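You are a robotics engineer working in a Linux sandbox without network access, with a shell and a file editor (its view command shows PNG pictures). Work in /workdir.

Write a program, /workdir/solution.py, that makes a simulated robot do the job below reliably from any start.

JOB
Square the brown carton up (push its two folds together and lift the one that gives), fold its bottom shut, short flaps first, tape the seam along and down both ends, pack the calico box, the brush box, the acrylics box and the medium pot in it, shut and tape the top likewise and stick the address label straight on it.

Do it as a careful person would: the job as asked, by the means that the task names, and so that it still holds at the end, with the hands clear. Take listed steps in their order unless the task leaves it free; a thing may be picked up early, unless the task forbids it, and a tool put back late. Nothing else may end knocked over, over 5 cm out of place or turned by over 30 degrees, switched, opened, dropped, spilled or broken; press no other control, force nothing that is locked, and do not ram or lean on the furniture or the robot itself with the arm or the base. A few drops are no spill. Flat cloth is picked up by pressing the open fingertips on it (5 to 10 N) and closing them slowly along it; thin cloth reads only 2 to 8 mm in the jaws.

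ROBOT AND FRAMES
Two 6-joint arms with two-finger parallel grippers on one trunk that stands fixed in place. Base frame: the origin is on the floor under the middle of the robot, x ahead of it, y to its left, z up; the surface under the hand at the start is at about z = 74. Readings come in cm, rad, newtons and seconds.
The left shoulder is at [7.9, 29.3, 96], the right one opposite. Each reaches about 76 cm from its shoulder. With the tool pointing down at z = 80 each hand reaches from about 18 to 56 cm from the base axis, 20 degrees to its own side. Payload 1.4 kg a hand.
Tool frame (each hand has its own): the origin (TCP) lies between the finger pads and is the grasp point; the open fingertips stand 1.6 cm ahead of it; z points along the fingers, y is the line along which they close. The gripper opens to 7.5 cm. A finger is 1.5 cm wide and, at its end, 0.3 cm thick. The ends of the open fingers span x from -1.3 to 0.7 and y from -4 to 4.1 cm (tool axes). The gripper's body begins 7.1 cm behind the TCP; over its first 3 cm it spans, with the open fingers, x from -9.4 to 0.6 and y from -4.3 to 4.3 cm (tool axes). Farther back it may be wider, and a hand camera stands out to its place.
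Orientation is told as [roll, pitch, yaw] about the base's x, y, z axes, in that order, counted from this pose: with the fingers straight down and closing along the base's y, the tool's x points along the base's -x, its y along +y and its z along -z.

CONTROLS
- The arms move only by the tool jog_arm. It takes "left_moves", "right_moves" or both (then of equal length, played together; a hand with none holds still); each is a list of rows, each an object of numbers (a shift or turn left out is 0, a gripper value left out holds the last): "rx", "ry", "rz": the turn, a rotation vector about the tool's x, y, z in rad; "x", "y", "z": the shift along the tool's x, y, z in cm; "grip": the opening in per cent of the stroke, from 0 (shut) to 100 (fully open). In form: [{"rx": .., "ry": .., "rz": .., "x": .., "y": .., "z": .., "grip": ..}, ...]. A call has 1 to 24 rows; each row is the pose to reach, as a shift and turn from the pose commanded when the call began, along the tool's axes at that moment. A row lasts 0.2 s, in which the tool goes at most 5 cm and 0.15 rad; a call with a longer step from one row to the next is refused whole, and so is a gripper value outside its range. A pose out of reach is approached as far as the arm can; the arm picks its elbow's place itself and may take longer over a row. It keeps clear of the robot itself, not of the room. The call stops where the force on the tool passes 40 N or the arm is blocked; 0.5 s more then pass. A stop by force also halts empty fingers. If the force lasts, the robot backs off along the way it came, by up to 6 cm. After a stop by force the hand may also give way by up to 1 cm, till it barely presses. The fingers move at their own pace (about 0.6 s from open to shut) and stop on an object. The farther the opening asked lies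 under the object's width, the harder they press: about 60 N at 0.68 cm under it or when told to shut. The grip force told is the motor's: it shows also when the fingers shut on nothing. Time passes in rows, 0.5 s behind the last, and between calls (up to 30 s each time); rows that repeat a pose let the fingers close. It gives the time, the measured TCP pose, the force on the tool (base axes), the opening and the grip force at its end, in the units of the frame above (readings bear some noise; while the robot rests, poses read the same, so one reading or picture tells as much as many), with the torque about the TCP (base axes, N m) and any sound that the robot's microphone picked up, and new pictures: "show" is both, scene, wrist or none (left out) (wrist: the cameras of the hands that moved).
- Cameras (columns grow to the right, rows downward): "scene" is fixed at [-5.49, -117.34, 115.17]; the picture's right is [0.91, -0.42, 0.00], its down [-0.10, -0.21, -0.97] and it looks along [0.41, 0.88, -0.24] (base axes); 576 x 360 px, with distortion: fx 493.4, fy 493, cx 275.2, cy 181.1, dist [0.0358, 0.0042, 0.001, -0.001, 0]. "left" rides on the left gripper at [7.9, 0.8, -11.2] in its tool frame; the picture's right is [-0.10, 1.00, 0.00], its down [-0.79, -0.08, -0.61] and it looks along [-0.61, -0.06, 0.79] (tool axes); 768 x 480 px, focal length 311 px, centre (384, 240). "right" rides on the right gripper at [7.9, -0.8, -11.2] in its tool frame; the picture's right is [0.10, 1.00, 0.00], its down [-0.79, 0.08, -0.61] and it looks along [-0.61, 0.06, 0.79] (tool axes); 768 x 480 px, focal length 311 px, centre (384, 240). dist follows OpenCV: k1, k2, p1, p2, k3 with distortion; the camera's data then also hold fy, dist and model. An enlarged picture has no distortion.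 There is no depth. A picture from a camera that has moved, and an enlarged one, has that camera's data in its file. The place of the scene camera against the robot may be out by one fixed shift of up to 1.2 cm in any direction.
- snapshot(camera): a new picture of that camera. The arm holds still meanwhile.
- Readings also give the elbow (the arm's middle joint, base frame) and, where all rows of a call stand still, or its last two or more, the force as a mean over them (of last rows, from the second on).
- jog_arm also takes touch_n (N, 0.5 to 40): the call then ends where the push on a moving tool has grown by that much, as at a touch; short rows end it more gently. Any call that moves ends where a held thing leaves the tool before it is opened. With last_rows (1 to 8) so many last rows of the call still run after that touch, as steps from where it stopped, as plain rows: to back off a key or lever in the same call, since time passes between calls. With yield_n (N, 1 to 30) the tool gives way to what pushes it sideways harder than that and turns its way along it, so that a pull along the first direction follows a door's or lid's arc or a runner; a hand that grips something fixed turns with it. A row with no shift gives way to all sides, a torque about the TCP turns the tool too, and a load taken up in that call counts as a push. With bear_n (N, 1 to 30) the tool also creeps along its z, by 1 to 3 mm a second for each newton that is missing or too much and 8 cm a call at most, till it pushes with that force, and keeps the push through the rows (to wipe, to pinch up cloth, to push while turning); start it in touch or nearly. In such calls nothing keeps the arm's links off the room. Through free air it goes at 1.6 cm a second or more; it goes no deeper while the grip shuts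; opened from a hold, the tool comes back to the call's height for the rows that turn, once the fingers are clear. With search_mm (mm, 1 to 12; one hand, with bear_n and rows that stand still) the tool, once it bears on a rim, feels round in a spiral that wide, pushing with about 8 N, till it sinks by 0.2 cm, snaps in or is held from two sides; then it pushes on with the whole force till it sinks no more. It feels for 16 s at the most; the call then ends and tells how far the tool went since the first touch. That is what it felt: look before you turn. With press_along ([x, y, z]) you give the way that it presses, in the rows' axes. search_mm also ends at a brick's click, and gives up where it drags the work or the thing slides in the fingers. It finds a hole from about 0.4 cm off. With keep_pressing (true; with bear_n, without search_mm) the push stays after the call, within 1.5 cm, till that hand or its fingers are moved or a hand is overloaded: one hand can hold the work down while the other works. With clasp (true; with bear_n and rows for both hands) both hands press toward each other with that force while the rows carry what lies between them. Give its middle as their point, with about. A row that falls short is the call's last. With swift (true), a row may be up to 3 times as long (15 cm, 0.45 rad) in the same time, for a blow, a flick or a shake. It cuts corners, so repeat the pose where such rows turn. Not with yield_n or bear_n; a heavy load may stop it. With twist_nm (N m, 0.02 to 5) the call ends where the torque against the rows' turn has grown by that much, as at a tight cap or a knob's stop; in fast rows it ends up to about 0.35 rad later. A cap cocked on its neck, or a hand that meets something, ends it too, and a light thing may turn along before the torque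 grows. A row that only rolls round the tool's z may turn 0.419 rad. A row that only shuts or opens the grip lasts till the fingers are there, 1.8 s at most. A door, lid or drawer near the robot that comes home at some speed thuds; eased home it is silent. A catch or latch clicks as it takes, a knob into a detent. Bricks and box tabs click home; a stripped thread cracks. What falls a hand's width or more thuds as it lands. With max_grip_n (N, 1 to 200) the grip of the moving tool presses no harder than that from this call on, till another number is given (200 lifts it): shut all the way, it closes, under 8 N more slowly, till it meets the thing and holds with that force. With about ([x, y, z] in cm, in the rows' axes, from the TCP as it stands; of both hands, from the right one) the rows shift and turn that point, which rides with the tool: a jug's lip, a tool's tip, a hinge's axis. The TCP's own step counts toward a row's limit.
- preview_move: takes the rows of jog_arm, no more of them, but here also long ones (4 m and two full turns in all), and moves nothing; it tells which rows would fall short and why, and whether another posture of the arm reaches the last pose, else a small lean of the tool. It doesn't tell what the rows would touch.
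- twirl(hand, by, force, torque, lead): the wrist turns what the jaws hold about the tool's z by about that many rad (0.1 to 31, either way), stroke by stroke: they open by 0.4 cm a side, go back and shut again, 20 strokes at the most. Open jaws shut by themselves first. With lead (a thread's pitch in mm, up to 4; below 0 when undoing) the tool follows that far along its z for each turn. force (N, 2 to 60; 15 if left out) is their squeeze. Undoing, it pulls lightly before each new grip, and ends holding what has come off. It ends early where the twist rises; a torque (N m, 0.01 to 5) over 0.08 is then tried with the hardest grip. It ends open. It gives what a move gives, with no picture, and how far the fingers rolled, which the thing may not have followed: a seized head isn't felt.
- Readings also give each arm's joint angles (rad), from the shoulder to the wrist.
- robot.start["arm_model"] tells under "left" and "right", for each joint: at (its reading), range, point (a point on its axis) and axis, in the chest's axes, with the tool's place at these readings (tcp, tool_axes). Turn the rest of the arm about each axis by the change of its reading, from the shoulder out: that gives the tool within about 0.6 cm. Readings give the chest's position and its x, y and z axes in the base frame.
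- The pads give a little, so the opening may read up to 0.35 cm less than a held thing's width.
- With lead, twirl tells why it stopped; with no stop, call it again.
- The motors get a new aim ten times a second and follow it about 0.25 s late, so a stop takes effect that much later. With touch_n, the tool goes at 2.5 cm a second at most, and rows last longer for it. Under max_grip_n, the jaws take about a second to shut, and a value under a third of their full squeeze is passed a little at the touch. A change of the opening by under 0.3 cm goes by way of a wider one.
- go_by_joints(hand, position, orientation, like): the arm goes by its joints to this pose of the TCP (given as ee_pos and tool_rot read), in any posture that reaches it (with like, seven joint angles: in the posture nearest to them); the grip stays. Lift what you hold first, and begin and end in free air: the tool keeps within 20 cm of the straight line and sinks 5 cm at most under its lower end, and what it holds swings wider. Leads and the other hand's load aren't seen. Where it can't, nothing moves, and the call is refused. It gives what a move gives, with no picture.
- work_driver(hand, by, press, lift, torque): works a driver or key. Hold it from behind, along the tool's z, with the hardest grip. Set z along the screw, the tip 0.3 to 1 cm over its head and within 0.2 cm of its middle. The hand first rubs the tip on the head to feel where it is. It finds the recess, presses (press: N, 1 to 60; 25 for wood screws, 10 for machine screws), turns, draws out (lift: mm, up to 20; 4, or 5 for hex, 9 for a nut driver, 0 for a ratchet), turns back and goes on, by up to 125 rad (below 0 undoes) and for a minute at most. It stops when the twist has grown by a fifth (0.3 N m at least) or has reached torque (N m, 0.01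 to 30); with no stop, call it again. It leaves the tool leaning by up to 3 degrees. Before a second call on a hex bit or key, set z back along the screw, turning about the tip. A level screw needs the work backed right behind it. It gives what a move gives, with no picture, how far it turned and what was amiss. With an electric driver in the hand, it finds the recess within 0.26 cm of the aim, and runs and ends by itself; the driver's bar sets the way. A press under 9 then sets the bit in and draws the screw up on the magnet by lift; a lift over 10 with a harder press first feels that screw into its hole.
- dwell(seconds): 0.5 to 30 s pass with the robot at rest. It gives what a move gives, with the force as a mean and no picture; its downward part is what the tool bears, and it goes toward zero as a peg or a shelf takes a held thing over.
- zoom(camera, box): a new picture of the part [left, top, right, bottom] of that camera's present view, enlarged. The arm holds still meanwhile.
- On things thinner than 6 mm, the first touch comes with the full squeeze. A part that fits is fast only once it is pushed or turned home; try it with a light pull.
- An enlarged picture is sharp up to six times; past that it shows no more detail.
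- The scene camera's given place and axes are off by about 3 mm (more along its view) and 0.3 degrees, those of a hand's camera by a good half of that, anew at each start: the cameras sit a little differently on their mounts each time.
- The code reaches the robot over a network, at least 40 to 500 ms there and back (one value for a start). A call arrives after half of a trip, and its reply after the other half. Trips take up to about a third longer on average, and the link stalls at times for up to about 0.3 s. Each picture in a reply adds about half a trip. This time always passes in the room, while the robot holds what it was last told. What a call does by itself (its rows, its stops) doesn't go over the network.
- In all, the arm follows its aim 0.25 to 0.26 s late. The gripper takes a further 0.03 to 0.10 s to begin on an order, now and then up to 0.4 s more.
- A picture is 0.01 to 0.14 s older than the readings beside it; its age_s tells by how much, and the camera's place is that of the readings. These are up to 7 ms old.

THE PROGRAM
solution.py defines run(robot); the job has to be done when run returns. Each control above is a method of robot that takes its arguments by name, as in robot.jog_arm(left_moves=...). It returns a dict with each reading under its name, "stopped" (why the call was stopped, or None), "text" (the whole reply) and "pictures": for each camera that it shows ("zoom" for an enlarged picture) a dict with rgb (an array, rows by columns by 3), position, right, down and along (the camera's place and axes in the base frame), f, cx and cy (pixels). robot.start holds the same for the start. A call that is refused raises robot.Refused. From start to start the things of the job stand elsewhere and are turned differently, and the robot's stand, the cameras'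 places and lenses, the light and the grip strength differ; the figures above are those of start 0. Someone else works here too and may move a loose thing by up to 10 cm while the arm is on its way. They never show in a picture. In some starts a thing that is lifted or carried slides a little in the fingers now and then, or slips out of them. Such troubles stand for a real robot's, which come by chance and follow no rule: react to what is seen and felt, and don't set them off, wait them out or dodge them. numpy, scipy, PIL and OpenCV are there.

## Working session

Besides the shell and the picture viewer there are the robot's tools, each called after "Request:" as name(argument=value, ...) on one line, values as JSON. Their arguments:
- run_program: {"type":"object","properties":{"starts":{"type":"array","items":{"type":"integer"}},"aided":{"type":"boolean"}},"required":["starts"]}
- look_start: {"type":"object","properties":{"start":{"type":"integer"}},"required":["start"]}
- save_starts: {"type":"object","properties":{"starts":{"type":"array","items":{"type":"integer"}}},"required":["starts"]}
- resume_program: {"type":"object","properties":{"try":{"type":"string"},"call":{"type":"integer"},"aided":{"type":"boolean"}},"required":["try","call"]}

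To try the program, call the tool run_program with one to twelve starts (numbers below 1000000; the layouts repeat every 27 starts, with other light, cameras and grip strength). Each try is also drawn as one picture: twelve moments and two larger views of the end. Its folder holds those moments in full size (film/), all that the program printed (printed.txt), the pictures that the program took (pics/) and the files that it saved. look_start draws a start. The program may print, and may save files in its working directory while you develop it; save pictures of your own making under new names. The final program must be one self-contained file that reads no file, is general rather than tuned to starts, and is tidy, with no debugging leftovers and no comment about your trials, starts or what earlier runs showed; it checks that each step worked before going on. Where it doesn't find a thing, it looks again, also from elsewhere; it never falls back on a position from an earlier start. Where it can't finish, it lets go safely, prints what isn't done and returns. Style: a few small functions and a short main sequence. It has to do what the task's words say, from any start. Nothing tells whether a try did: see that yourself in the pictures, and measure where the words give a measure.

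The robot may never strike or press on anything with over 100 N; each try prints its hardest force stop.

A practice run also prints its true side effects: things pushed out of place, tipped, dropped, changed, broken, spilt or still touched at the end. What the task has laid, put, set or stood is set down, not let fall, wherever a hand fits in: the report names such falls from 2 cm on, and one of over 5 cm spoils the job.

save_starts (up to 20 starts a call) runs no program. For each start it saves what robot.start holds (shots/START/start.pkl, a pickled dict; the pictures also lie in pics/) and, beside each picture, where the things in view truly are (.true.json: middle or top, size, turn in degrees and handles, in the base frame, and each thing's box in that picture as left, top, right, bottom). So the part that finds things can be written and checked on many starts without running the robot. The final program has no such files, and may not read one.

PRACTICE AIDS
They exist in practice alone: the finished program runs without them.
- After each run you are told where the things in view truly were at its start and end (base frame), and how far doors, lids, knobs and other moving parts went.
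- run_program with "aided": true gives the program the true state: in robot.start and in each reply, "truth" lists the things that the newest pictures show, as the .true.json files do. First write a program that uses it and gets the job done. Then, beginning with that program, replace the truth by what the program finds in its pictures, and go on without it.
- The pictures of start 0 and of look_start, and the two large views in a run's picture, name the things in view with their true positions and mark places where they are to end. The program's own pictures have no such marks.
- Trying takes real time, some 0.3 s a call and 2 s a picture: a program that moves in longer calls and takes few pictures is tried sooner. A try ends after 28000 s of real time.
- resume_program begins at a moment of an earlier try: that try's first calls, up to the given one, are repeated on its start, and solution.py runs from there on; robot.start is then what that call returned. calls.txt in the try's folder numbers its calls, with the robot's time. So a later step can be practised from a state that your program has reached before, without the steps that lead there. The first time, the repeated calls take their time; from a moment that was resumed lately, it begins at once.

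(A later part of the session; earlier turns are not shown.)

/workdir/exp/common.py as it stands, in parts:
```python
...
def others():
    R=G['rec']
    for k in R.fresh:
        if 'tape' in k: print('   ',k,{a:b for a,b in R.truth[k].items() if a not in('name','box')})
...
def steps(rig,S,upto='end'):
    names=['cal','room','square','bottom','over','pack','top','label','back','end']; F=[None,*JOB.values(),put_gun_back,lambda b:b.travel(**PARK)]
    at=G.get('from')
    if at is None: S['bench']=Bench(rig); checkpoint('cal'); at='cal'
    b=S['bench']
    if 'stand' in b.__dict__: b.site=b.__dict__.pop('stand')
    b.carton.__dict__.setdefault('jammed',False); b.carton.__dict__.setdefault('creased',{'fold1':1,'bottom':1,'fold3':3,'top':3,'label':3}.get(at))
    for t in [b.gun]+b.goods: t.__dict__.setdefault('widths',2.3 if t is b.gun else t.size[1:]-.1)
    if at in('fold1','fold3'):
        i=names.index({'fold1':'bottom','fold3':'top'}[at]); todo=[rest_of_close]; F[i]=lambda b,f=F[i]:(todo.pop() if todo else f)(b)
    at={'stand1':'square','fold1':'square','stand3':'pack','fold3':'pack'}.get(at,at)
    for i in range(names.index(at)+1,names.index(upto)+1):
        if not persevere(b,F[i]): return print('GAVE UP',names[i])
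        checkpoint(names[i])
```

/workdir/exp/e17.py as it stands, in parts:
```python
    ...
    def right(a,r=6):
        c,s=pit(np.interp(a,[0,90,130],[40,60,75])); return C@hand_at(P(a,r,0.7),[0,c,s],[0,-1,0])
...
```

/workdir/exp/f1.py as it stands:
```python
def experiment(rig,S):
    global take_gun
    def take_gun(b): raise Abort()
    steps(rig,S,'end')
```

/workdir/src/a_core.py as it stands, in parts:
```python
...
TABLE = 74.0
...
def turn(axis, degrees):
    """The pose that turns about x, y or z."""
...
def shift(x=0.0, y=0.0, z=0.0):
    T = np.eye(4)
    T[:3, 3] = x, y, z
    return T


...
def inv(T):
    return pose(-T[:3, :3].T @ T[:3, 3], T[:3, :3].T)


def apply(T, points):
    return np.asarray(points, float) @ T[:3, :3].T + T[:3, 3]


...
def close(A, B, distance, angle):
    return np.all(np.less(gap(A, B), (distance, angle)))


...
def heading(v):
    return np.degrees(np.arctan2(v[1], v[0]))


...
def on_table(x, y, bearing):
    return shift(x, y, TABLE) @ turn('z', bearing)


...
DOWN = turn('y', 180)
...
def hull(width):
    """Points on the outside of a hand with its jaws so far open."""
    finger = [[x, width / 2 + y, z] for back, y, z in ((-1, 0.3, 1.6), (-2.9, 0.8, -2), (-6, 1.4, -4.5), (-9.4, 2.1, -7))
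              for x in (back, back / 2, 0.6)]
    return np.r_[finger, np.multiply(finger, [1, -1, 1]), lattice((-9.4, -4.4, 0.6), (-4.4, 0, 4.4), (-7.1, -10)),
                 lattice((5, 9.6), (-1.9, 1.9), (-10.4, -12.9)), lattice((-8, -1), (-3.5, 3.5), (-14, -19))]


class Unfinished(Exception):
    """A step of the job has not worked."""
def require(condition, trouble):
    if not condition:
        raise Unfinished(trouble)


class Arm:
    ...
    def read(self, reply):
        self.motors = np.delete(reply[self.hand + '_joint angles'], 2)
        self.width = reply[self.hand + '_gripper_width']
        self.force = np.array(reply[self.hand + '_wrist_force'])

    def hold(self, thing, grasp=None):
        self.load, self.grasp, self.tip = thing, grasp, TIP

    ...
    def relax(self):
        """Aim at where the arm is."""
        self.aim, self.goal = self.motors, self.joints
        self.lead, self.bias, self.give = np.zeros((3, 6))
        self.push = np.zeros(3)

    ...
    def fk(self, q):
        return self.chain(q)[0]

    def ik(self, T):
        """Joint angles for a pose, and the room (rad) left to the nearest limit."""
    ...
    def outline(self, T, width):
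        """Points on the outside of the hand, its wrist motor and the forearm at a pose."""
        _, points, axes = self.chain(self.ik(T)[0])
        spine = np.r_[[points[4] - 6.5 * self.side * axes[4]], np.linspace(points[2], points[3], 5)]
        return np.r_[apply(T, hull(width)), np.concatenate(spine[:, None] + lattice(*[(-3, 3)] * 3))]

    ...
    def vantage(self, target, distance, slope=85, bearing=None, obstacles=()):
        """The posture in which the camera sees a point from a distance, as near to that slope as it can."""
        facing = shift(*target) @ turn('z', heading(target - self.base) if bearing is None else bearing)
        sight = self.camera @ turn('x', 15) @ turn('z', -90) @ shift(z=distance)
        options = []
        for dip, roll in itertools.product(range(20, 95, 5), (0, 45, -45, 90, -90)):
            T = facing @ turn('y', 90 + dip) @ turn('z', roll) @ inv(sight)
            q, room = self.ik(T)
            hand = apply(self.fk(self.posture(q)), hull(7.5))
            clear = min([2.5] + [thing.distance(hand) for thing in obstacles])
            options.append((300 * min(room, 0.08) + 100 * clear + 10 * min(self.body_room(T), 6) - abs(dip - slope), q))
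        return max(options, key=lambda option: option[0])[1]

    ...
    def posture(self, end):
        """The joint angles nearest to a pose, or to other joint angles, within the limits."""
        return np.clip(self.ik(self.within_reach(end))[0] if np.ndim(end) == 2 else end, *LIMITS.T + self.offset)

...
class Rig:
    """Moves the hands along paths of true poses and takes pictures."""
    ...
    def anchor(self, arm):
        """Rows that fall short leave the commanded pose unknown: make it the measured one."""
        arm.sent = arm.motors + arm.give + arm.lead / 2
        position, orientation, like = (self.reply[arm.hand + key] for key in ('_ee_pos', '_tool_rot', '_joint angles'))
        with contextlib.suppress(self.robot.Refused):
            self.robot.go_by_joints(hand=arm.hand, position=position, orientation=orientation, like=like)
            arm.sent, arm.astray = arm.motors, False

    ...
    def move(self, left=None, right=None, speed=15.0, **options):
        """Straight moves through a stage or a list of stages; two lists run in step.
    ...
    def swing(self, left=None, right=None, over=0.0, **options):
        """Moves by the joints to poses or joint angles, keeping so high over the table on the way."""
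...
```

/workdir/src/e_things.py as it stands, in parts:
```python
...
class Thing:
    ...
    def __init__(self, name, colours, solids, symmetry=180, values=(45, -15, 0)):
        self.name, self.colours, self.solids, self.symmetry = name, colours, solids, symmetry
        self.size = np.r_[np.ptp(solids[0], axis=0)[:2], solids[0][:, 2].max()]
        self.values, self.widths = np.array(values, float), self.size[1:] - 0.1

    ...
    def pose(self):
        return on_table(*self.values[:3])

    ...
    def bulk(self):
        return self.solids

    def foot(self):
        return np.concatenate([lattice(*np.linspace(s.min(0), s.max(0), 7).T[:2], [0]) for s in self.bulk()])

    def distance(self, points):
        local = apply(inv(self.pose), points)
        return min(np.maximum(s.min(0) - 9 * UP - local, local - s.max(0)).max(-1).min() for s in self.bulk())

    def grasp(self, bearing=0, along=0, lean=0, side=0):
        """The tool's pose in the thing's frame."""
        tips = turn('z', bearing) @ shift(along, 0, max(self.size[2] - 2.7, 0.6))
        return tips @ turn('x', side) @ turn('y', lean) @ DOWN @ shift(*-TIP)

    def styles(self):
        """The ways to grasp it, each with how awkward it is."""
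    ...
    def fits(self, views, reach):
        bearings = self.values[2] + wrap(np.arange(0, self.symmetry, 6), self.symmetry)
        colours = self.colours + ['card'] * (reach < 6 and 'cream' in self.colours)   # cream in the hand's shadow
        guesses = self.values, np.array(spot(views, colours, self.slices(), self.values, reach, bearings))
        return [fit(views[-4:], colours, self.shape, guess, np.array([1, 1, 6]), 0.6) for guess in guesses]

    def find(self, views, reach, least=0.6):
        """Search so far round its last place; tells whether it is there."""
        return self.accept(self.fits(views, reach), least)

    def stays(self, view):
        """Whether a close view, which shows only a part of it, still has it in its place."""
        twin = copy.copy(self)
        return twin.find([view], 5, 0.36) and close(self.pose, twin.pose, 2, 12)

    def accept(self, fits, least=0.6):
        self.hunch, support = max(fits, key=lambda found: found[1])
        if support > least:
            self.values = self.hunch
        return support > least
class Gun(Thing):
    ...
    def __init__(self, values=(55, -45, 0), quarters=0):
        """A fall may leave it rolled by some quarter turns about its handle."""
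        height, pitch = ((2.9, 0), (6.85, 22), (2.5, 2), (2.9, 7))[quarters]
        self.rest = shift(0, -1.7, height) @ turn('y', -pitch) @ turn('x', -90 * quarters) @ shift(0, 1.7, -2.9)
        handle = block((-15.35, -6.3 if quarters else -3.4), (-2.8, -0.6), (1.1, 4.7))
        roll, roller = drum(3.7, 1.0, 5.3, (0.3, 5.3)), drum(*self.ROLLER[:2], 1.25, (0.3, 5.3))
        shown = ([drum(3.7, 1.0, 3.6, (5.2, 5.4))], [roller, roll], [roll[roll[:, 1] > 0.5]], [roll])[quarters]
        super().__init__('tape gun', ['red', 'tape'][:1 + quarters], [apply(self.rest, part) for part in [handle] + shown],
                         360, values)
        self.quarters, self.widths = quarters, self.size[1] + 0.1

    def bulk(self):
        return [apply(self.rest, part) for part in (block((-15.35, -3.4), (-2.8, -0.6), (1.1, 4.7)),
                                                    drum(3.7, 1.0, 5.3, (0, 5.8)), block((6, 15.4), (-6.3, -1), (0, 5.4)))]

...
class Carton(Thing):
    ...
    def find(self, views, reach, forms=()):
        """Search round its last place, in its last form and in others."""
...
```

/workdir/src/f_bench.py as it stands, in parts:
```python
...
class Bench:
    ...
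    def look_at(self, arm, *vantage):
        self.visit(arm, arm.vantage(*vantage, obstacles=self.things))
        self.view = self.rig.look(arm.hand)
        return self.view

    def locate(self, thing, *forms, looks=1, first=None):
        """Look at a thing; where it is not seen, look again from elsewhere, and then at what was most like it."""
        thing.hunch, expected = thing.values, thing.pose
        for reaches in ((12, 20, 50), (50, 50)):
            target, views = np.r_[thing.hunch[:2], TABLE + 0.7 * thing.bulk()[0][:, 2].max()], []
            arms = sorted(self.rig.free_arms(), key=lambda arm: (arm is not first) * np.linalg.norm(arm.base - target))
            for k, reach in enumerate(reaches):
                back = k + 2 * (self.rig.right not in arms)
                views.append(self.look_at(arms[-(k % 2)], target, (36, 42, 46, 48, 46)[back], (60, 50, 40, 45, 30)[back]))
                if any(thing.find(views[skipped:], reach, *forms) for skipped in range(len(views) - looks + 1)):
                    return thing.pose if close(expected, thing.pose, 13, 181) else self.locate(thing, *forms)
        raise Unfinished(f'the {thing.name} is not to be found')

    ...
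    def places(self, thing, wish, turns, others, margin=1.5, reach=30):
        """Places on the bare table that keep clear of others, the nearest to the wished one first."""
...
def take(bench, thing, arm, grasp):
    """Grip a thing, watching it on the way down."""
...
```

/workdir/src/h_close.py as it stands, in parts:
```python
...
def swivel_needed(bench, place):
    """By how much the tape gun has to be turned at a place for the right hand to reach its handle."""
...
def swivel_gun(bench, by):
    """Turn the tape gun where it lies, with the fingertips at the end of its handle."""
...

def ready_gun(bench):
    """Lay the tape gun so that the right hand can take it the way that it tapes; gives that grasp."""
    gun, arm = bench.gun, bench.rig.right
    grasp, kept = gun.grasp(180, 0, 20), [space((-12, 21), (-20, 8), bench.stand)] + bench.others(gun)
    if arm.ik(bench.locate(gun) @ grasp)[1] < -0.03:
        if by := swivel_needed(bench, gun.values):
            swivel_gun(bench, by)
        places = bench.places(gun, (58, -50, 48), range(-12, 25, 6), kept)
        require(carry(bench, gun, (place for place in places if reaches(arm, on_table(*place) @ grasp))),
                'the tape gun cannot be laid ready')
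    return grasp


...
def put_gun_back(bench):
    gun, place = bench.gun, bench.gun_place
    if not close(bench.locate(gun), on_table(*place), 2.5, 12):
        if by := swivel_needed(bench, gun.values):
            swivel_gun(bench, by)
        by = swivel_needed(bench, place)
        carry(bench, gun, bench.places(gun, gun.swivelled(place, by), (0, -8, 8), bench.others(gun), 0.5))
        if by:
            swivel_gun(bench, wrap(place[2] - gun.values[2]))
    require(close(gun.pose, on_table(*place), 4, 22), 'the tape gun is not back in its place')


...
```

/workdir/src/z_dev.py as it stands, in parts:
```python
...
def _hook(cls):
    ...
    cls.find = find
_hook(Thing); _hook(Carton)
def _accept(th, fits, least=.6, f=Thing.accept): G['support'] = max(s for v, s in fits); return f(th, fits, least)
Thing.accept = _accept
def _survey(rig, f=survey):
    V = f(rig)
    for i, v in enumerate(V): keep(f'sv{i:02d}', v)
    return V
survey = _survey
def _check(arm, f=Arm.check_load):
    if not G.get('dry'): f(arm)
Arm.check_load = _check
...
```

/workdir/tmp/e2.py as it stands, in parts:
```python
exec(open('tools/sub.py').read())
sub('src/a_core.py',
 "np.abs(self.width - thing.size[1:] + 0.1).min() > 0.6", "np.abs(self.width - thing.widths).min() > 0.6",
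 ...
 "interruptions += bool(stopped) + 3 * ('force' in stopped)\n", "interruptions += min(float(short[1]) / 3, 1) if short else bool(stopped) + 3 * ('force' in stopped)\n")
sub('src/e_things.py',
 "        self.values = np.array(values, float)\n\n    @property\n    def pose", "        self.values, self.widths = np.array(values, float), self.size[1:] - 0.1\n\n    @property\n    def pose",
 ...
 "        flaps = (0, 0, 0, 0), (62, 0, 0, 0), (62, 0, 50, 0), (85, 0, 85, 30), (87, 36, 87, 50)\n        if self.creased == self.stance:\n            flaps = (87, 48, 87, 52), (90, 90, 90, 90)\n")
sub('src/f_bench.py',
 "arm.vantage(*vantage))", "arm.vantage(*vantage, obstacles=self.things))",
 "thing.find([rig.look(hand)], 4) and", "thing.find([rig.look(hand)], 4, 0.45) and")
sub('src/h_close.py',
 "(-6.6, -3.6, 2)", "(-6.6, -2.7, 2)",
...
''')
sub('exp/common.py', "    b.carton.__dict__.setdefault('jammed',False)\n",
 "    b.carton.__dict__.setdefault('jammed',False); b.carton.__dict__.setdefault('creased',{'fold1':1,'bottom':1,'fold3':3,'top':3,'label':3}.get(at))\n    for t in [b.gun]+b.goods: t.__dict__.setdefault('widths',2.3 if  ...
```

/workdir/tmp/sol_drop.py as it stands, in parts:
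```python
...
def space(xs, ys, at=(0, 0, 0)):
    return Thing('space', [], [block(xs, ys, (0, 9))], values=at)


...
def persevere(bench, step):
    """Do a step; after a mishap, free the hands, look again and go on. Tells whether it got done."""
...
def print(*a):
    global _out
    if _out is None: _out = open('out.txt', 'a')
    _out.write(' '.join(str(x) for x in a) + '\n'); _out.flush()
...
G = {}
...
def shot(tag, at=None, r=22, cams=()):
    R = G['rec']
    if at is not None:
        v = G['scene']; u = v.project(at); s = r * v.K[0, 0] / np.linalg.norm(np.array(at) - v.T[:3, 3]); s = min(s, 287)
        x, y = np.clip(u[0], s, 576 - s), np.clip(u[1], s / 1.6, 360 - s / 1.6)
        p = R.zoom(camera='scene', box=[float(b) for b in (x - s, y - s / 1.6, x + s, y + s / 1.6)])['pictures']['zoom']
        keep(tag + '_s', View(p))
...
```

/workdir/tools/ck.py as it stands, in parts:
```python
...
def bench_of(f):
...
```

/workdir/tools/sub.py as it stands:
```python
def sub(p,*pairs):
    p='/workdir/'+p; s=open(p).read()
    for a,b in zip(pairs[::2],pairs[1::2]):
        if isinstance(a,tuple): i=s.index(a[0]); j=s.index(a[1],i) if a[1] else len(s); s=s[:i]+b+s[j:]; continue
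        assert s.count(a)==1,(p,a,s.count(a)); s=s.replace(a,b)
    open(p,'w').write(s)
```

View /workdir/tmp/o.png

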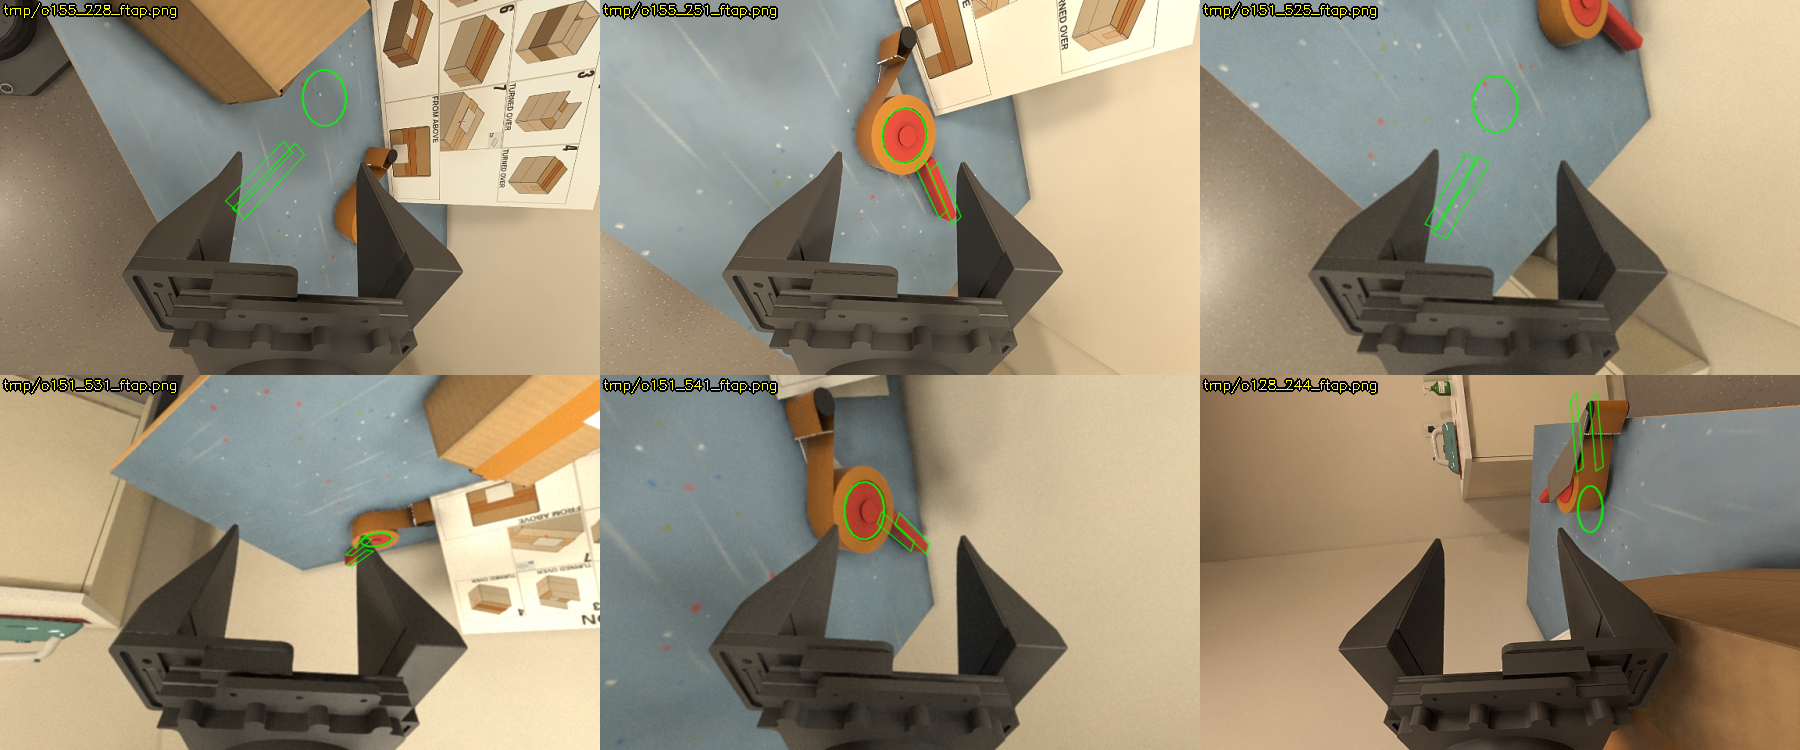

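```bash
cd /workdir && python3 - <<'E'
exec(open('tools/sub.py').read())
sub('src/e_things.py',
'''    def grasp(self, bearing=0, along=0, lean=0, side=0):
        return shift(along - 5.5, -1.7, 2.6) @ turn('y', -lean) @ turn('z', bearing) @ DOWN

    def styles(self):
        return {(0, along, lean): abs(lean - 30) / 15 - along for along in (-0.5, -2, -4) for lean in range(20, 51, 5)}
''','''    def find(self, views, reach, least=0.6):
        if len(views) == 3 or self.quarters and reach > 6:
            supports = [max(support for _, support in Gun(self.values, k).fits(views, reach)) for k in range(4)]
            self.__init__(self.values, np.argmax(supports) * (max(supports) > 0.4))
        return super().find(views, reach, least / (1.5 if self.quarters else 1))

    def grasp(self, bearing=0, along=0, lean=0, side=0):
        return shift(along - 5.5, -1.7, 2.6) @ turn('y', -lean) @ turn('z', bearing) @ DOWN

    def styles(self):
        options = itertools.product([-4] if self.quarters else (-0.5, -2, -4), range(20, 56, 5))
        return {(0, along, lean): abs(lean - 30) / 15 - along for along, lean in options}
''',
'''self.quarters, self.widths = quarters, self.size[1] + 0.1''','''self.quarters, self.widths = quarters, (2.3, 3.6)[quarters % 2]''')
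sub('src/h_close.py',
'''def ready_gun(bench):
    """Lay the tape gun so that the right hand can take it the way that it tapes; gives that grasp."""
    gun, arm = bench.gun, bench.rig.right
    grasp, kept = gun.grasp(180, 0, 20), [space((-12, 21), (-20, 8), bench.stand)] + bench.others(gun)
    if arm.ik(bench.locate(gun) @ grasp)[1] < -0.03:
        if by := swivel_needed(bench, gun.values):
            swivel_gun(bench, by)
''','''def face_gun(bench):
    if by := swivel_needed(bench, bench.gun.values):
        swivel_gun(bench, by)


def roll_gun(bench):
    """Roll the fallen tape gun by its handle till it tips onto its next side."""
    rig, gun, arm = bench.rig, bench.gun, bench.rig.right

    def rolled(angle, height):
        T = on_table(*plan[2]) @ turn('x', angle - 90 * gun.quarters) @ inv(gun.rest)
        return shift(z=TABLE + height - apply(T, gun.bulk()[1])[:, 2].min()) @ T @ arm.grasp
    face_gun(bench)
    plan = bench.plan(gun, bench.places(gun, (58, -50, -10), (0, -15, 15), bench.others(gun), 6))
    require(plan, 'there is no room to turn the tape gun over')
    take(bench, gun, arm, plan[1])
    rig.swing(right=rolled(0, 2), over=3)
    rig.move(right=[rolled(25, 1.5), rolled(50, 1.5), rolled(76, 1), rolled(76, 0)], speed=7)
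    arm.hold(None)
    rig.grip(right=7)
    rig.move(right=[shift(z=z) @ arm.fk(arm.goal) @ shift(z=-8) for z in (0, 6)], speed=7)
    gun.values = plan[2]
    bench.locate(gun, looks=3)


def right_gun(bench):
    """Find the tape gun, and get it to lie on its plate; gives its pose."""
    bench.locate(bench.gun)
    for _ in range(5):
        if not bench.gun.quarters:
            return bench.gun.pose
        roll_gun(bench)
    raise Unfinished('the tape gun does not turn over')


def ready_gun(bench):
    """Lay the tape gun so that the right hand can take it the way that it tapes; gives that grasp."""
    gun, arm = bench.gun, bench.rig.right
    grasp, kept = gun.grasp(180, 0, 20), [space((-12, 21), (-20, 8), bench.stand)] + bench.others(gun)
    if arm.ik(right_gun(bench) @ grasp)[1] < -0.03 or kept[0].distance(apply(gun.pose, gun.foot())) < -3:
        face_gun(bench)
''',
'''    if not close(bench.locate(gun), on_table(*place), 2.5, 12):
        if by := swivel_needed(bench, gun.values):
            swivel_gun(bench, by)
''','''    if not close(right_gun(bench), on_table(*place), 2.5, 12):
        face_gun(bench)
''')
sub('src/a_core.py','''            hand = apply(self.fk(self.posture(q)), hull(7.5))
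''','''            hand = self.outline(self.fk(self.posture(q)), 7.5)
''')
sub('exp/common.py',"""    for t in [b.gun]+b.goods: t.__dict__.setdefault('widths',2.3 if t is b.gun else t.size[1:]-.1)
""","""    b.gun.__init__(b.gun.values)
""")
E
cat > exp/fallen.py <<'E'
def resync(rig):
    st=G['rec'].r.start; rig.reply=st
    for a in rig.arms.values(): a.read(st); a.relax(); rig.anchor(a); a.relax()
def experiment(rig,S):
    b=S['bench']; G['patience']=3; R=G['rec']; b.gun.__init__(*AT)
    if not G.get('dry'): resync(rig); b.gun.__init__(AT[0][:2]+(40,))
    g=Rig.grip
    def grip(s,*a,**k): g(s,*a,**k); shot('grip',s.right.pose[:3,3],25); print('   width',s.right.width,{k:v for k,v in R.truth['red tape gun'].items() if k in('centre','yaw','tilt')})
    Rig.grip=grip
    print(persevere(b,ready_gun),R.truth['red tape gun'])
E
cp exp/fallen.py exp/f1.py; echo "AT=((59,-30,152),1)" >> exp/f1.py; cp exp/fallen.py exp/f2.py; echo "AT=((53,-63,137),2)" >> exp/f2.py
cat tools/dry.py | head -50; ls runs/114_start128/ck*; ./lg 119:133 108 124; ./lg 114:128 225 241 | cut -c1-120; ./mk exp/f2.py runs/114_start128/ck_stand1.pkl; ./mk exp/f1.py runs/118_start133/ck_stand1.pkl
```

```text
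# dry run of solution.py with an ideal robot from saved survey views: python3 tools/dry.py [run dirs]
import sys,pickle,os,glob,re
os.environ['OPENBLAS_NUM_THREADS']='1'
import numpy as np,cv2
dirs=[os.path.abspath(d if '/' in d else sorted(glob.glob(f'/workdir/runs/*_start{d}/v/*_sv15.pkl'))[-1].split('/v/')[0]) for d in sys.argv[1:] or ['0']]
_d='/workdir/tmp/dry/'+'_'.join(sys.argv[1:]).replace('/','');os.makedirs(_d,exist_ok=True);os.chdir(_d)
for d in dirs:
    open('out.txt','w').close()
    g={'__name__':'sol'};exec(compile(open('/workdir/solution.py').read().replace('np.arange(-9.5, -15, -0.8)','np.arange(-9.9, -12.4, -0.8)'),'/workdir/solution.py','exec'),g)
    c=dict(g)
    for f in('body','clash'): exec(open(f'/workdir/tools/{f}.py').read(),c)
    G=g['G']; G['dry']=True; resumed=g['RESUME'] and len(sys.argv)==1
    ck=pickle.load(open(sorted(glob.glob(g['RESUME']))[0] if resumed else d+'/ck_cal.pkl','rb'))
    if not resumed: g['RESUME']=None
    def survey(rig):
        V=[]
        for f in sorted(glob.glob(d+'/v/*_sv*.pkl')):
            e=pickle.load(open(f,'rb')); v=g['View'].__new__(g['View']); v.__dict__.update(e); v.rgb=cv2.imdecode(e['rgb'],1); v.free=cv2.imdecode(e['free'],0); v.grey=rig.arms[v.hand].grey; V.append(v)
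        for h,a in rig.arms.items(): a.__dict__.update(ck['arms'][h])
        return V
    g['survey']=survey; g['checkpoint']=lambda n:None; g['keep']=g['shot']=lambda *a,**k:None
    _b={}
    def env():
        b=G['S'].get('bench'); B={}
        for th in b.things if b else []:
            if th.name=='carton':
                for i,s in enumerate(th.shape(th.values)): B[f'carton{i}']=(c['Cvx'](s),np.eye(4))
            else:
                for i,s in enumerate(th.bulk()):
                    k=th.name[:5]+str(i)
                    if k not in _b: _b[k]=c['Cvx'](s if k=='addre0' else np.r_[s,s*[1,1,0]])
                    B[k]=(_b[k],th.pose)
        return B
    class Fake:
        class Refused(Exception): pass
        def __init__(s):
            s.start=dict(ck['start']);s.start.pop('truth',None);s.a={h:g['Arm'](h,s.start) for h in g['HANDS']};s.q={h:ck['arms'][h]['sent'] for h in s.a};s.w={h:ck['arms'][h]['width'] for h in s.a};s.t=0
        def jog_arm(s,**k):
            r=dict(s.start,text='',stopped=None); Q={}; arms=G['rig'].arms
            for h,a in s.a.items():
                T=a.fk(s.q[h]);worst=9;A=arms[h];Q[h]=[]; w0=s.w[h]
                for m in k.get(h+'_moves',[]):
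                    s.q[h],room=a.ik(T@g['pose']([m['x'],m['y'],m['z']],g['matrix']([m['rx'],m['ry'],m['rz']])));s.w[h]=m.get('grip',s.w[h]/.075)*.075
                lag=A.lead*g['FRICTION']/(g['FRICTION']+g['PLAY'])+A.strain(A.goal)
                if h+'_moves' in k:
                    import inspect
                    T,P,X=A.chain(s.q[h]-lag); F=np.linalg.norm(np.linalg.solve(np.c_[np.cross(X,T[:3,3]-P),X],lag*g['STIFFNESS'])[:3]); e=g['gap'](T,A.fk(s.q[h]))[0]
                    if e-.38*F>3.9: g['print']('  ','>'.join(f[3] for f in inspect.stack()[5:9][::-1] if f[3] not in('run','experiment','<lambda>','steps','move','run_joints','persevere','close_carton')),G['rec'].n,f'block{h[0]} {5+.38*F-e:.1f} F{F:.0f}')
                r[h+'_joint angles']=list(np.insert(s.q[h]-lag-A.bias,2,0));r[h+'_gripper_width']=max(s.w[h],.3)
            s.t+=.2*max(len(k.get(h+'_moves',[])) for h in s.a)+.8; r['time']=s.t
runs/114_start128/ck_cal.pkl
runs/114_start128/ck_fold1.pkl
runs/114_start128/ck_room.pkl
runs/114_start128/ck_square.pkl
runs/114_start128/ck_stand1.pkl
[108] find tape g  s0.62 59.2,-49.1,44.5  err .3,.0,2.5
  key true [53.5, -47.4, 84.6] y64.0 t20 nose [ 63.9 -37.5  77. ]
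  key true [51.5, -45.4, 87.5] y89.0 t37 nose [ 56.4 -34.8  76.3]
  key true [51.2, -44.0, 89.9] y116.0 t49 nose [ 51.6 -35.   76.5]
  key true [51.7, -41.7, 91.3] y165.0 t61 nose [ 48.1 -36.3  76.6]
  key true [55.9, -36.8, 92.2] y-150.0 t73 nose [ 52.3 -33.8  76.7]
  key true [62.4, -31.4, 92.3] y-131.0 t81 nose [ 59.7 -28.1  76.6]
== dropped at key 6 true [60.5, -29.1, 78.9] y152.0 t90
[123] find tape g FAILED s0.34 65.0,-28.7,42.5  err 4.5,0.4,-109.5
[225] -13.1,-5.6,47.0,6.0,0.0 r d.2,-.3,-.2 F6,1,-0 | C-.1,.4 y1 <rip>
[227] -15.5,-5.0,28.0 r d-.3,-.7,-1.5 F-1,-3,3 | C-.1,.4 y1 <snap>
[230] 24.0,4.0,10.0 r d.3,-.5,.5 F-0,1,-1 | C0,.4 y1 W90 F 90 90 ? 90
Mishap: the tape gun is not in the fingers. <thud>
   at [231] close_carton>run_tape>swing>send>_check>check_load
[239] find carton  s0.89 46.1,-15.4,-41.3,90.1 104,100,101,100 err .3,-.4,.2,.0 90 F 90 90 90 90
[241] find tape g FAILED s0.33 51.8,-53.6,41.9  err -3.0,7.1,-95.1
18:47:17
## dry resume
   width 0.3 {'centre': [56.3, -49.6, 76.9], 'yaw': 43.0, 'tilt': 0}
True {'name': 'red tape gun', 'centre': [56.3, -49.6, 76.9], 'size': [30.7, 12.5, 5.8], 'yaw': 43.0, 'tilt': 0, 'foot_top_z': [74.0, 79.8], 'handles': [[50.7, -57.3, 76.9]]}
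end 152 calls 54 s real 5 cpu 5
18:47:24
## dry resume
   width 0.3 {'centre': [58.7, -48.9, 76.9], 'yaw': 43.0, 'tilt': 0}
   ready_gun>carry>put_down>swing 109 rE -0.8 groll-carton2 @4/19
True {'name': 'red tape gun', 'centre': [58.7, -48.9, 76.9], 'size': [30.7, 12.5, 5.8], 'yaw': 43.0, 'tilt': 0, 'foot_top_z': [74.0, 79.8], 'handles': [[53.0, -56.6, 76.9]]}
end 117 calls 57 s real 7 cpu 7
```

```bash
cd /workdir && python3 - <<'E'
exec(open('tools/sub.py').read())
sub('src/z_dev.py','''_hook(Thing); _hook(Carton)
''','''_hook(Thing); _hook(Carton)
def _gunfind(th, views, reach, *a, f=Gun.find):
    if G.get('dry') and len(views) < 8:
        if len(views) == 3: th.__init__(th.values, max(th.quarters - 1, 0))
        return True
    ok = f(th, views, reach, *a)
    if th.quarters: print('   quarters', th.quarters, 'true tilt', G['rec'].truth.get('red tape gun', {}).get('tilt'))
    return ok
Gun.find = _gunfind
''')
E
./mk exp/f2.py runs/114_start128/ck_stand1.pkl | cut -c1-200 | grep -v width; ./mk exp/f1.py runs/118_start133/ck_stand1.pkl | cut -c1-200| grep -v width; sed -n 50,90p tools/dry.py
```

```text
18:47:43
## dry resume
   look_at>visit>travel>swing 151 LR 1.7 finA-tipA @10/13; lE -0.1 cam-carton10 @12/13
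   look_at>visit>travel>swing 154 LR 2.5 body-finA @4/13; lE -0.7 cam-carton10 @2/13
   lean roll_gun:1651 right 0.0cm 17deg
   lean roll_gun:1654 right 0.0cm 10deg
   look_at>visit>travel>swing 169 LR 1.2 finA-tipA @10/13; lE -0.2 cam-carton10 @12/13
   look_at>visit>travel>swing 172 LR 2.7 j5-finA @2/13; lE -0.1 cam-carton10 @2/13
True {'name': 'red tape gun', 'centre': [56.3, -49.6, 76.9], 'size': [30.7, 12.5, 5.8], 'yaw': 43.0, 'tilt': 0, 'foot_top_z': [74.0, 79.8], 'handles': [[50.7, -57.3, 76.9]]}
end 187 calls 142 s real 10 cpu 10
18:47:55
## dry resume
   ready_gun>right_gun>roll_gun>swing 109 rE -0.2 groll-carton0 @4/18
   lean roll_gun:1651 right 0.0cm 17deg
   lean roll_gun:1654 right 0.0cm 10deg
   look_at>visit>travel>swing 116 LR 0.8 finA-finA @10/13; lE -0.1 cam-carton10 @12/13
   look_at>visit>travel>swing 119 LR 2.8 finA-tipA @2/13; lE -0.0 cam-carton10 @2/13
True {'name': 'red tape gun', 'centre': [58.7, -48.9, 76.9], 'size': [30.7, 12.5, 5.8], 'yaw': 43.0, 'tilt': 0, 'foot_top_z': [74.0, 79.8], 'handles': [[53.0, -56.6, 76.9]]}
end 134 calls 100 s real 7 cpu 7
            s.t+=.2*max(len(k.get(h+'_moves',[])) for h in s.a)+.8; r['time']=s.t
            return r
        def snapshot(s,camera): return dict(pictures=ck['start']['pictures'])
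        def zoom(s,camera,box): return dict(pictures={'zoom':ck['start']['pictures']['scene']})
        def dwell(s,seconds): s.t+=seconds; return s.jog_arm()
    rj=g['Rig'].run_joints
    def run_joints(rig,paths,grips=None,**k):
        import inspect
        E=env(); W={}; moving=inspect.stack()[1][3]=="move"; n=max(map(len,paths.values())); o=[]
        for h,p in paths.items():
            q=np.array([s[0] for s in p])-rig.arms[h].offset; x=np.maximum(g['LIMITS'][:,0]-q,q-g['LIMITS'][:,1]).max(0)
            if x.max()>0.005: o.append(f'limit {h} J{x.argmax()+1} {x.max():.2f}')
        for i in sorted(set(list(range(1,n,2))+[n-1])):
            B={}
            for h,a in rig.arms.items():
                w=np.atleast_1d((grips or {}).get(h,a.width)); w=np.interp(i/max(n-1,1),np.linspace(0,1,len(w)),w)
                B[h]=c['arm_bodies'](a,paths[h][i][0] if h in paths else a.goal,max(w,2*bool(a.load)),g['inv'](a.grasp) if a.load and a.load.name=='tape gun' else None)
            D={'LR':(c['nearest'](B['left'],B['right']),3.5)}
            for h in paths:
                D[h[0]+'E']=c['nearest'](B[h],{k:v for k,v in E.items() if not(k.startswith('tape') and (rig.arms[h].load or moving)) and not(rig.arms[h].load and k[:5]==rig.arms[h].load.name[:5]) and not(k.startswith('carton') and moving)},('tipA','tipB')),(3 if rig.arms[h].tip is not g['TIP'] and rig.arms[h].load else 0.6)
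                if moving and E: D[h[0]+'C']=c['nearest']({k:B[h][k] for k in('cam','stalk','body','motor')},{k:v for k,v in E.items() if k[:6]=='carton' and k[6:] not in('1','7')}),0.4
                D[h[0]+'T']=c['lowest'](B[h],('tipA','tipB','groll','groller','gplate','ghandle')),0.8; D[h[0]+'K']=c['nearest'](B[h],c['TRUNK'],('upper',)),2.5
            for key,(dd,lim) in D.items():
                if dd[0]<lim and (key not in W or dd<W[key][0]): W[key]=dd,i
        o+=[f'{key} {dd[0]:.1f} {dd[1]}-{dd[2]} @{i+1}/{n}' for key,(dd,i) in W.items()]
        if o: g['print']('  ','>'.join(f'{f[3]}' for f in inspect.stack()[1:5][::-1] if f[3] not in('run','experiment','<lambda>','steps','move')),G['rec'].n,'; '.join(o))
        return rj(rig,paths,grips,**k)
    g['Rig'].run_joints=run_joints
    mv=g['Rig'].move
    def move(rig,left=None,right=None,**k):
        import inspect
        for h,w in zip(g['HANDS'],(left,right)):
            if w is None: continue
            a=rig.arms[h]; e=np.max([g['gap'](T@g['shift'](*a.tip),a.fk(a.posture(T))@g['shift'](*a.tip)) for T,_ in a.stages(w)[1:]],axis=0)
            if e[0]>.1 or e[1]>8: f=inspect.stack()[1]; g['print'](f'   lean {f[3]}:{f[2]} {h} {e[0]:.1f}cm {e[1]:.0f}deg')
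        return mv(rig,left,right,**k)
    g['Rig'].move=move
    g['run'](Fake())
    print('## dry',d[-10:] if not resumed else 'resume')
    for l in open('out.txt').read().split('\n'):
        if l and not l.startswith(('[','inhand','tape ','   tip','label ')): print(l[:220])
```

```bash
cd /workdir && python3 - <<'E'
exec(open('tools/sub.py').read())
sub('src/f_bench.py','''                back = k + 2 * (self.rig.right not in arms)
                views.append(self.look_at(arms[-(k % 2)], target, (36, 42, 46, 48, 46)[back], (60, 50, 40, 45, 30)[back]))
''','''                arm, bearing, back = arms[-(k % 2)], None, k + 2 * (self.rig.right not in arms)
                if k == 1 and np.linalg.norm(arm.base - target) > 78:
                    arm, bearing = arms[0], heading(target - arms[0].base) + 35 * arms[0].side
                views.append(self.look_at(arm, target, (36, 42, 46, 48, 46)[back], (60, 50, 40, 45, 30)[back], bearing))
''')
E
cat > tools/t_rollgun.py <<'E'
exec(open('tools/env.py').read()); exec(open('tools/ck.py').read())
b,S,ck=bench_of('runs/118_start133/ck_stand1.pkl'); arm=b.rig.right
for q in (1,2,3):
  for lean in (20,30,45):
    gun=Gun((0,0,0),q); grasp=gun.grasp(0,-4,lean); o=f'q{q} lean{lean}'
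    for xy in ((58,-50),(54,-47)):
      o+=' |'
      for bear in (-50,-35,-20,-5,10,25):
        def rolled(angle,height):
            T=on_table(*xy,bear)@turn('x',angle)@turn('y',(0,22,2,7)[q]*angle/90)
            return shift(z=TABLE+height-apply(T,gun.bulk()[1])[:,2].min())@T@grasp
        W=[rolled(0,2),rolled(25,1.5),rolled(50,1.5),rolled(76,0)]; W.append(W[-1]@shift(z=-8))
        o+=f' {min(arm.ik(T)[1] for T in W):5.2f}/{min(arm.outline(T,7)[:,2].min() for T in W[3:])-TABLE:.0f}'
    print(o)
E
python3 tools/t_rollgun.py
```

```text
q1 lean20 |  0.23/0 -1.62/0 -4.20/0 -6.54/0 -8.69/0 -10.56/0 |  0.24/0 -0.56/0 -2.88/0 -5.02/0 -7.00/0 -8.75/0
q1 lean30 |  0.25/0  0.01/0 -2.96/0 -5.50/0 -7.85/0 -9.96/0 |  0.24/0  0.17/0 -1.77/0 -4.08/0 -6.23/0 -8.19/0
q1 lean45 |  0.31/0  0.22/0 -0.67/0 -3.75/0 -6.37/0 -8.78/0 |  0.14/0  0.21/0 -0.07/0 -2.51/0 -4.89/0 -7.10/0
q2 lean20 |  0.37/4  0.22/4 -1.27/4 -3.87/4 -6.21/4 -8.38/4 |  0.34/4  0.22/4 -0.35/4 -2.58/4 -4.72/4 -6.72/4
q2 lean30 |  0.30/4  0.26/4  0.12/4 -2.69/4 -5.22/4 -7.57/4 |  0.13/4  0.23/4  0.19/4 -1.53/4 -3.82/4 -5.98/4
q2 lean45 | -0.17/4  0.27/4  0.20/4 -0.47/4 -3.58/4 -6.17/4 | -0.42/4  0.11/4  0.18/4 -0.11/4 -2.35/4 -4.70/4
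q3 lean20 |  0.31/-1  0.24/-1 -2.07/-1 -4.60/-1 -6.92/-1 -9.04/-1 |  0.28/-1  0.23/-1 -0.96/-1 -3.24/-1 -5.37/-1 -7.33/-1
q3 lean30 |  0.30/-1  0.22/-1 -0.53/-1 -3.45/-1 -5.96/-1 -8.28/-1 |  0.12/-1  0.21/-1 -0.03/-1 -2.22/-1 -4.50/-1 -6.63/-1
q3 lean45 | -0.20/-1  0.29/-1  0.18/-1 -1.42/-1 -4.35/-1 -6.92/-1 | -0.43/-1  0.12/-1  0.17/-1 -0.43/-1 -3.05/-1 -5.40/-1
```

```bash
cd /workdir && python3 - <<'E'
exec(open('tools/sub.py').read())
sub('src/h_close.py','''        T = on_table(*plan[2]) @ turn('x', angle - 90 * gun.quarters) @ inv(gun.rest)
''','''        T = on_table(*plan[2]) @ turn('x', angle - 90 * gun.quarters) @ inv(gun.rest)
''',
'''bench.places(gun, (58, -50, -10), (0, -15, 15), bench.others(gun), 6))''','''bench.places(gun, (56, -48, -44), [0], bench.others(gun), 5))''',
'''    rig.move(right=[rolled(25, 1.5), rolled(50, 1.5), rolled(76, 1), rolled(76, 0)], speed=7)
''','''    last = (82, 56)[gun.quarters % 2]
    rig.move(right=[rolled(last / 2, 1.5), rolled(last, 1), rolled(last, 0)], speed=7)
''')
E
./mk exp/f2.py runs/114_start128/ck_stand1.pkl | cut -c1-200 | grep -v width; ./mk exp/f1.py runs/118_start133/ck_stand1.pkl | cut -c1-200| grep -v width; sed -n 116,124p runs/119_start133/calls.txt | cut -c1-150
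```

```text
18:55:55
## dry resume
True {'name': 'red tape gun', 'centre': [56.3, -49.6, 76.9], 'size': [30.7, 12.5, 5.8], 'yaw': 43.0, 'tilt': 0, 'foot_top_z': [74.0, 79.8], 'handles': [[50.7, -57.3, 76.9]]}
end 185 calls 133 s real 7 cpu 8
18:56:03
## dry resume
   ready_gun>right_gun>roll_gun>swing 109 rE -0.7 groll-carton2 @4/24
True {'name': 'red tape gun', 'centre': [58.7, -48.9, 76.9], 'size': [30.7, 12.5, 5.8], 'yaw': 43.0, 'tilt': 0, 'foot_top_z': [74.0, 79.8], 'handles': [[53.0, -56.6, 76.9]]}
end 133 calls 96 s real 5 cpu 5
116 294.6 s jog_arm
117 296.7 s jog_arm
118 299.3 s jog_arm
119 303.9 s jog_arm
120 305.7 s jog_arm
121 306.0 s zoom
122 311.0 s jog_arm
123 311.3 s snapshot
124 317.6 s jog_arm
```

Request:
resume_program(try="119_start133", call=120, aided=true)

```text
start 133: the program ran to its end; ended at 436 s after 49 calls; force stops 0; side effects: none; picture: runs/120_start133/film.png
truly, at the start (base frame, cm): brown carton middle [48.7, -12.6, 74.2], turned -87.0 degrees; calico box middle [36.6, 0.4, 75.8], turned 16.0 degrees; brown carton inside top [44.5, -12.9, 81.8], turned -87.0 degrees; brush box middle [36.8, 6.3, 75.0], turned 11.0 degrees; acrylics box middle [27.7, 18.4, 75.7], turned -111.0 degrees; medium pot middle [46.3, 25.9, 75.9], turned 19.0 degrees; address label middle [53.1, 14.5, 81.5], turned -98.0 degrees; brown carton left bottom flap middle [40.2, -9.6, 74.8], turned to 0.0 degrees (shut 90.0, open 0.0); brown carton front bottom flap middle [40.0, -13.1, 74.2], turned to 0.0 degrees (shut 90.0, open 0.0); brown carton left wall middle [48.5, -9.1, 74.8], turned to 2.0 degrees (shut 90.0, open 0.0); brown carton back bottom flap middle [40.9, -28.1, 75.1], turned to 0.0 degrees (shut 90.0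, open 0.0); label feeder middle [56.9, 14.0, 77.7], turned -98.0 degrees; brown carton right bottom flap middle [41.5, -31.6, 74.4], turned to -0.0 degrees (shut 90.0, open 0.0); brown carton back wall middle [49.5, -27.6, 75.1], turned to 178.0 degrees (shut 90.0, open 0.0); brown carton left top flap middle [56.7, -8.6, 74.8], turned to 0.0 degrees (shut 90.0, open 0.0); brown carton right wall middle [49.8, -31.1, 74.4], turned to 2.0 degrees (shut 90.0, open 0.0)
truly, at the end (base frame, cm): brown carton middle [32.4, -12.6, 86.4], turned -54.0 degrees; brown carton inside top [38.6, -8.1, 90.6], turned -54.0 degrees; medium pot middle [46.3, 25.9, 75.9], turned 19.0 degrees; address label middle [53.1, 14.5, 81.5], turned -98.0 degrees; red tape gun middle [59.1, -48.7, 76.9], turned 42.0 degrees; used flat brush middle [18.0, 54.1, 84.6], turned -45.0 degrees; used round brush middle [17.0, 53.8, 84.1], turned -45.0 degrees; brown carton right bottom flap middle [45.3, -17.2, 94.6], turned to 0.5 degrees (shut 90.0, open 0.0); used filbert brush middle [18.2, 55.3, 83.6], turned -45.0 degrees; brown carton right wall middle [45.3, -17.2, 86.4], turned to 88.7 degrees (shut 90.0, open 0.0); brown brush pot middle [16.3, 55.9, 80.2], turned -45.0 degrees; brown carton right top flap middle [45.2, -17.2, 78.2], turned to 1.2 degrees (shut 90.0, open 0.0); brown carton left bottom flap middle [32.2, 0.7, 94.6], turned to 1.4 degrees (shut 90.0, open 0.0); brown carton front bottom flap middle [32.4, -12.6, 95.0], turned to 0.0 degrees (shut 90.0, open 0.0); brown carton left wall middle [32.1, 0.8, 86.4], turned to 88.7 degrees (shut 90.0, open 0.0); brown carton front top flap middle [32.5, -12.6, 77.8], turned to 1.4 degrees (shut 90.0, open 0.0)
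truly, parts that move: brown carton left bottom flap turns from 90 (shut) to 0 (open) degrees: 0 at the start, 0 to 1.4 on the way, 1.4 at the end; brown carton front bottom flap turns from 90 (shut) to 0 (open) degrees: 0 at the start, 0 to 0 on the way, 0 at the end; brown carton left wall turns from 90 (shut) to 0 (open) degrees: 2 at the start, 2 to 88.7 on the way, 88.7 at the end; brown carton back bottom flap turns from 90 (shut) to 0 (open) degrees: 0 at the start, 0 to 0 on the way, 0 at the end; brown carton right bottom flap turns from 90 (shut) to 0 (open) degrees: -0 at the start, -0 to 0.5 on the way, 0.5 at the end; brown carton back wall turns from 90 (shut) to 0 (open) degrees: 178 at the start, 91.3 to 178 on the way, 91.3 at the end; brown carton left top flap turns from 90 (shut) to 0 (open) degrees: 0 at the start, 0 to 0 on the way, 0 at the end; brown carton right wall turns from 90 (shut) to 0 (open) degrees: 2 at the start, 2 to 95 on the way, 88.7 at the end
```

```bash
cd /workdir && cut -c1-170 runs/120_start133/out.txt; python3 tools/mont.py tmp/o.png 3 560 runs/120_start133/v/*grip_s.jpg $(ls runs/120_start133/v/*ftap.jpg | sed -n '1p;4p;5p;6p;7p;10p')
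```

```text
[100] find tape g FAILED s0.43 59.0,-30.0,40.0  err -1.5,-0.9,-112.0 
[102] find tape g FAILED s0.42 59.0,-30.0,40.0  err -1.5,-0.9,-112.0 
[102] find tape g FAILED s0.58 59.0,-30.0,40.0  err -1.5,-0.9,-112.0 
[104] find tape g  s0.55 59.3,-30.7,153.5  err -1.2,-1.6,1.5 
   quarters 1 true tilt 90
[110] find tape g  s0.69 52.3,-32.4,74.4  err -2.5,-.1,-.6 
   quarters 1 true tilt 90
[113] find tape g  s0.73 52.9,-32.4,73.8  err -1.9,-.1,-1.2 
   quarters 1 true tilt 90
   width 3.38 {'centre': [54.8, -32.3, 78.9], 'yaw': 74.0, 'tilt': 90}
   width 6.99 {'centre': [57.1, -47.5, 78.6], 'yaw': -46.0, 'tilt': 16}
[131] find tape g  s0.86 56.0,-46.8,-47.2  err -.5,.3,.8 
[133] find tape g  s0.90 55.6,-45.9,-47.4  err -.9,1.2,.6 
   width 2.2 {'centre': [56.6, -47.0, 76.9], 'yaw': -48.0, 'tilt': 0}
[145] find tape g  s0.86 58.9,-48.2,42.0  err -.2,.5,.0 
True {'name': 'red tape gun', 'centre': [59.1, -48.7, 76.9], 'size': [30.7, 12.5, 5.8], 'yaw': 42.0, 'tilt': 0, 'foot_top_z': [74.0, 79.8], 'handles': [[53.3, -56.2, 76.9
end 145 calls 436 s real 111 cpu 15
```

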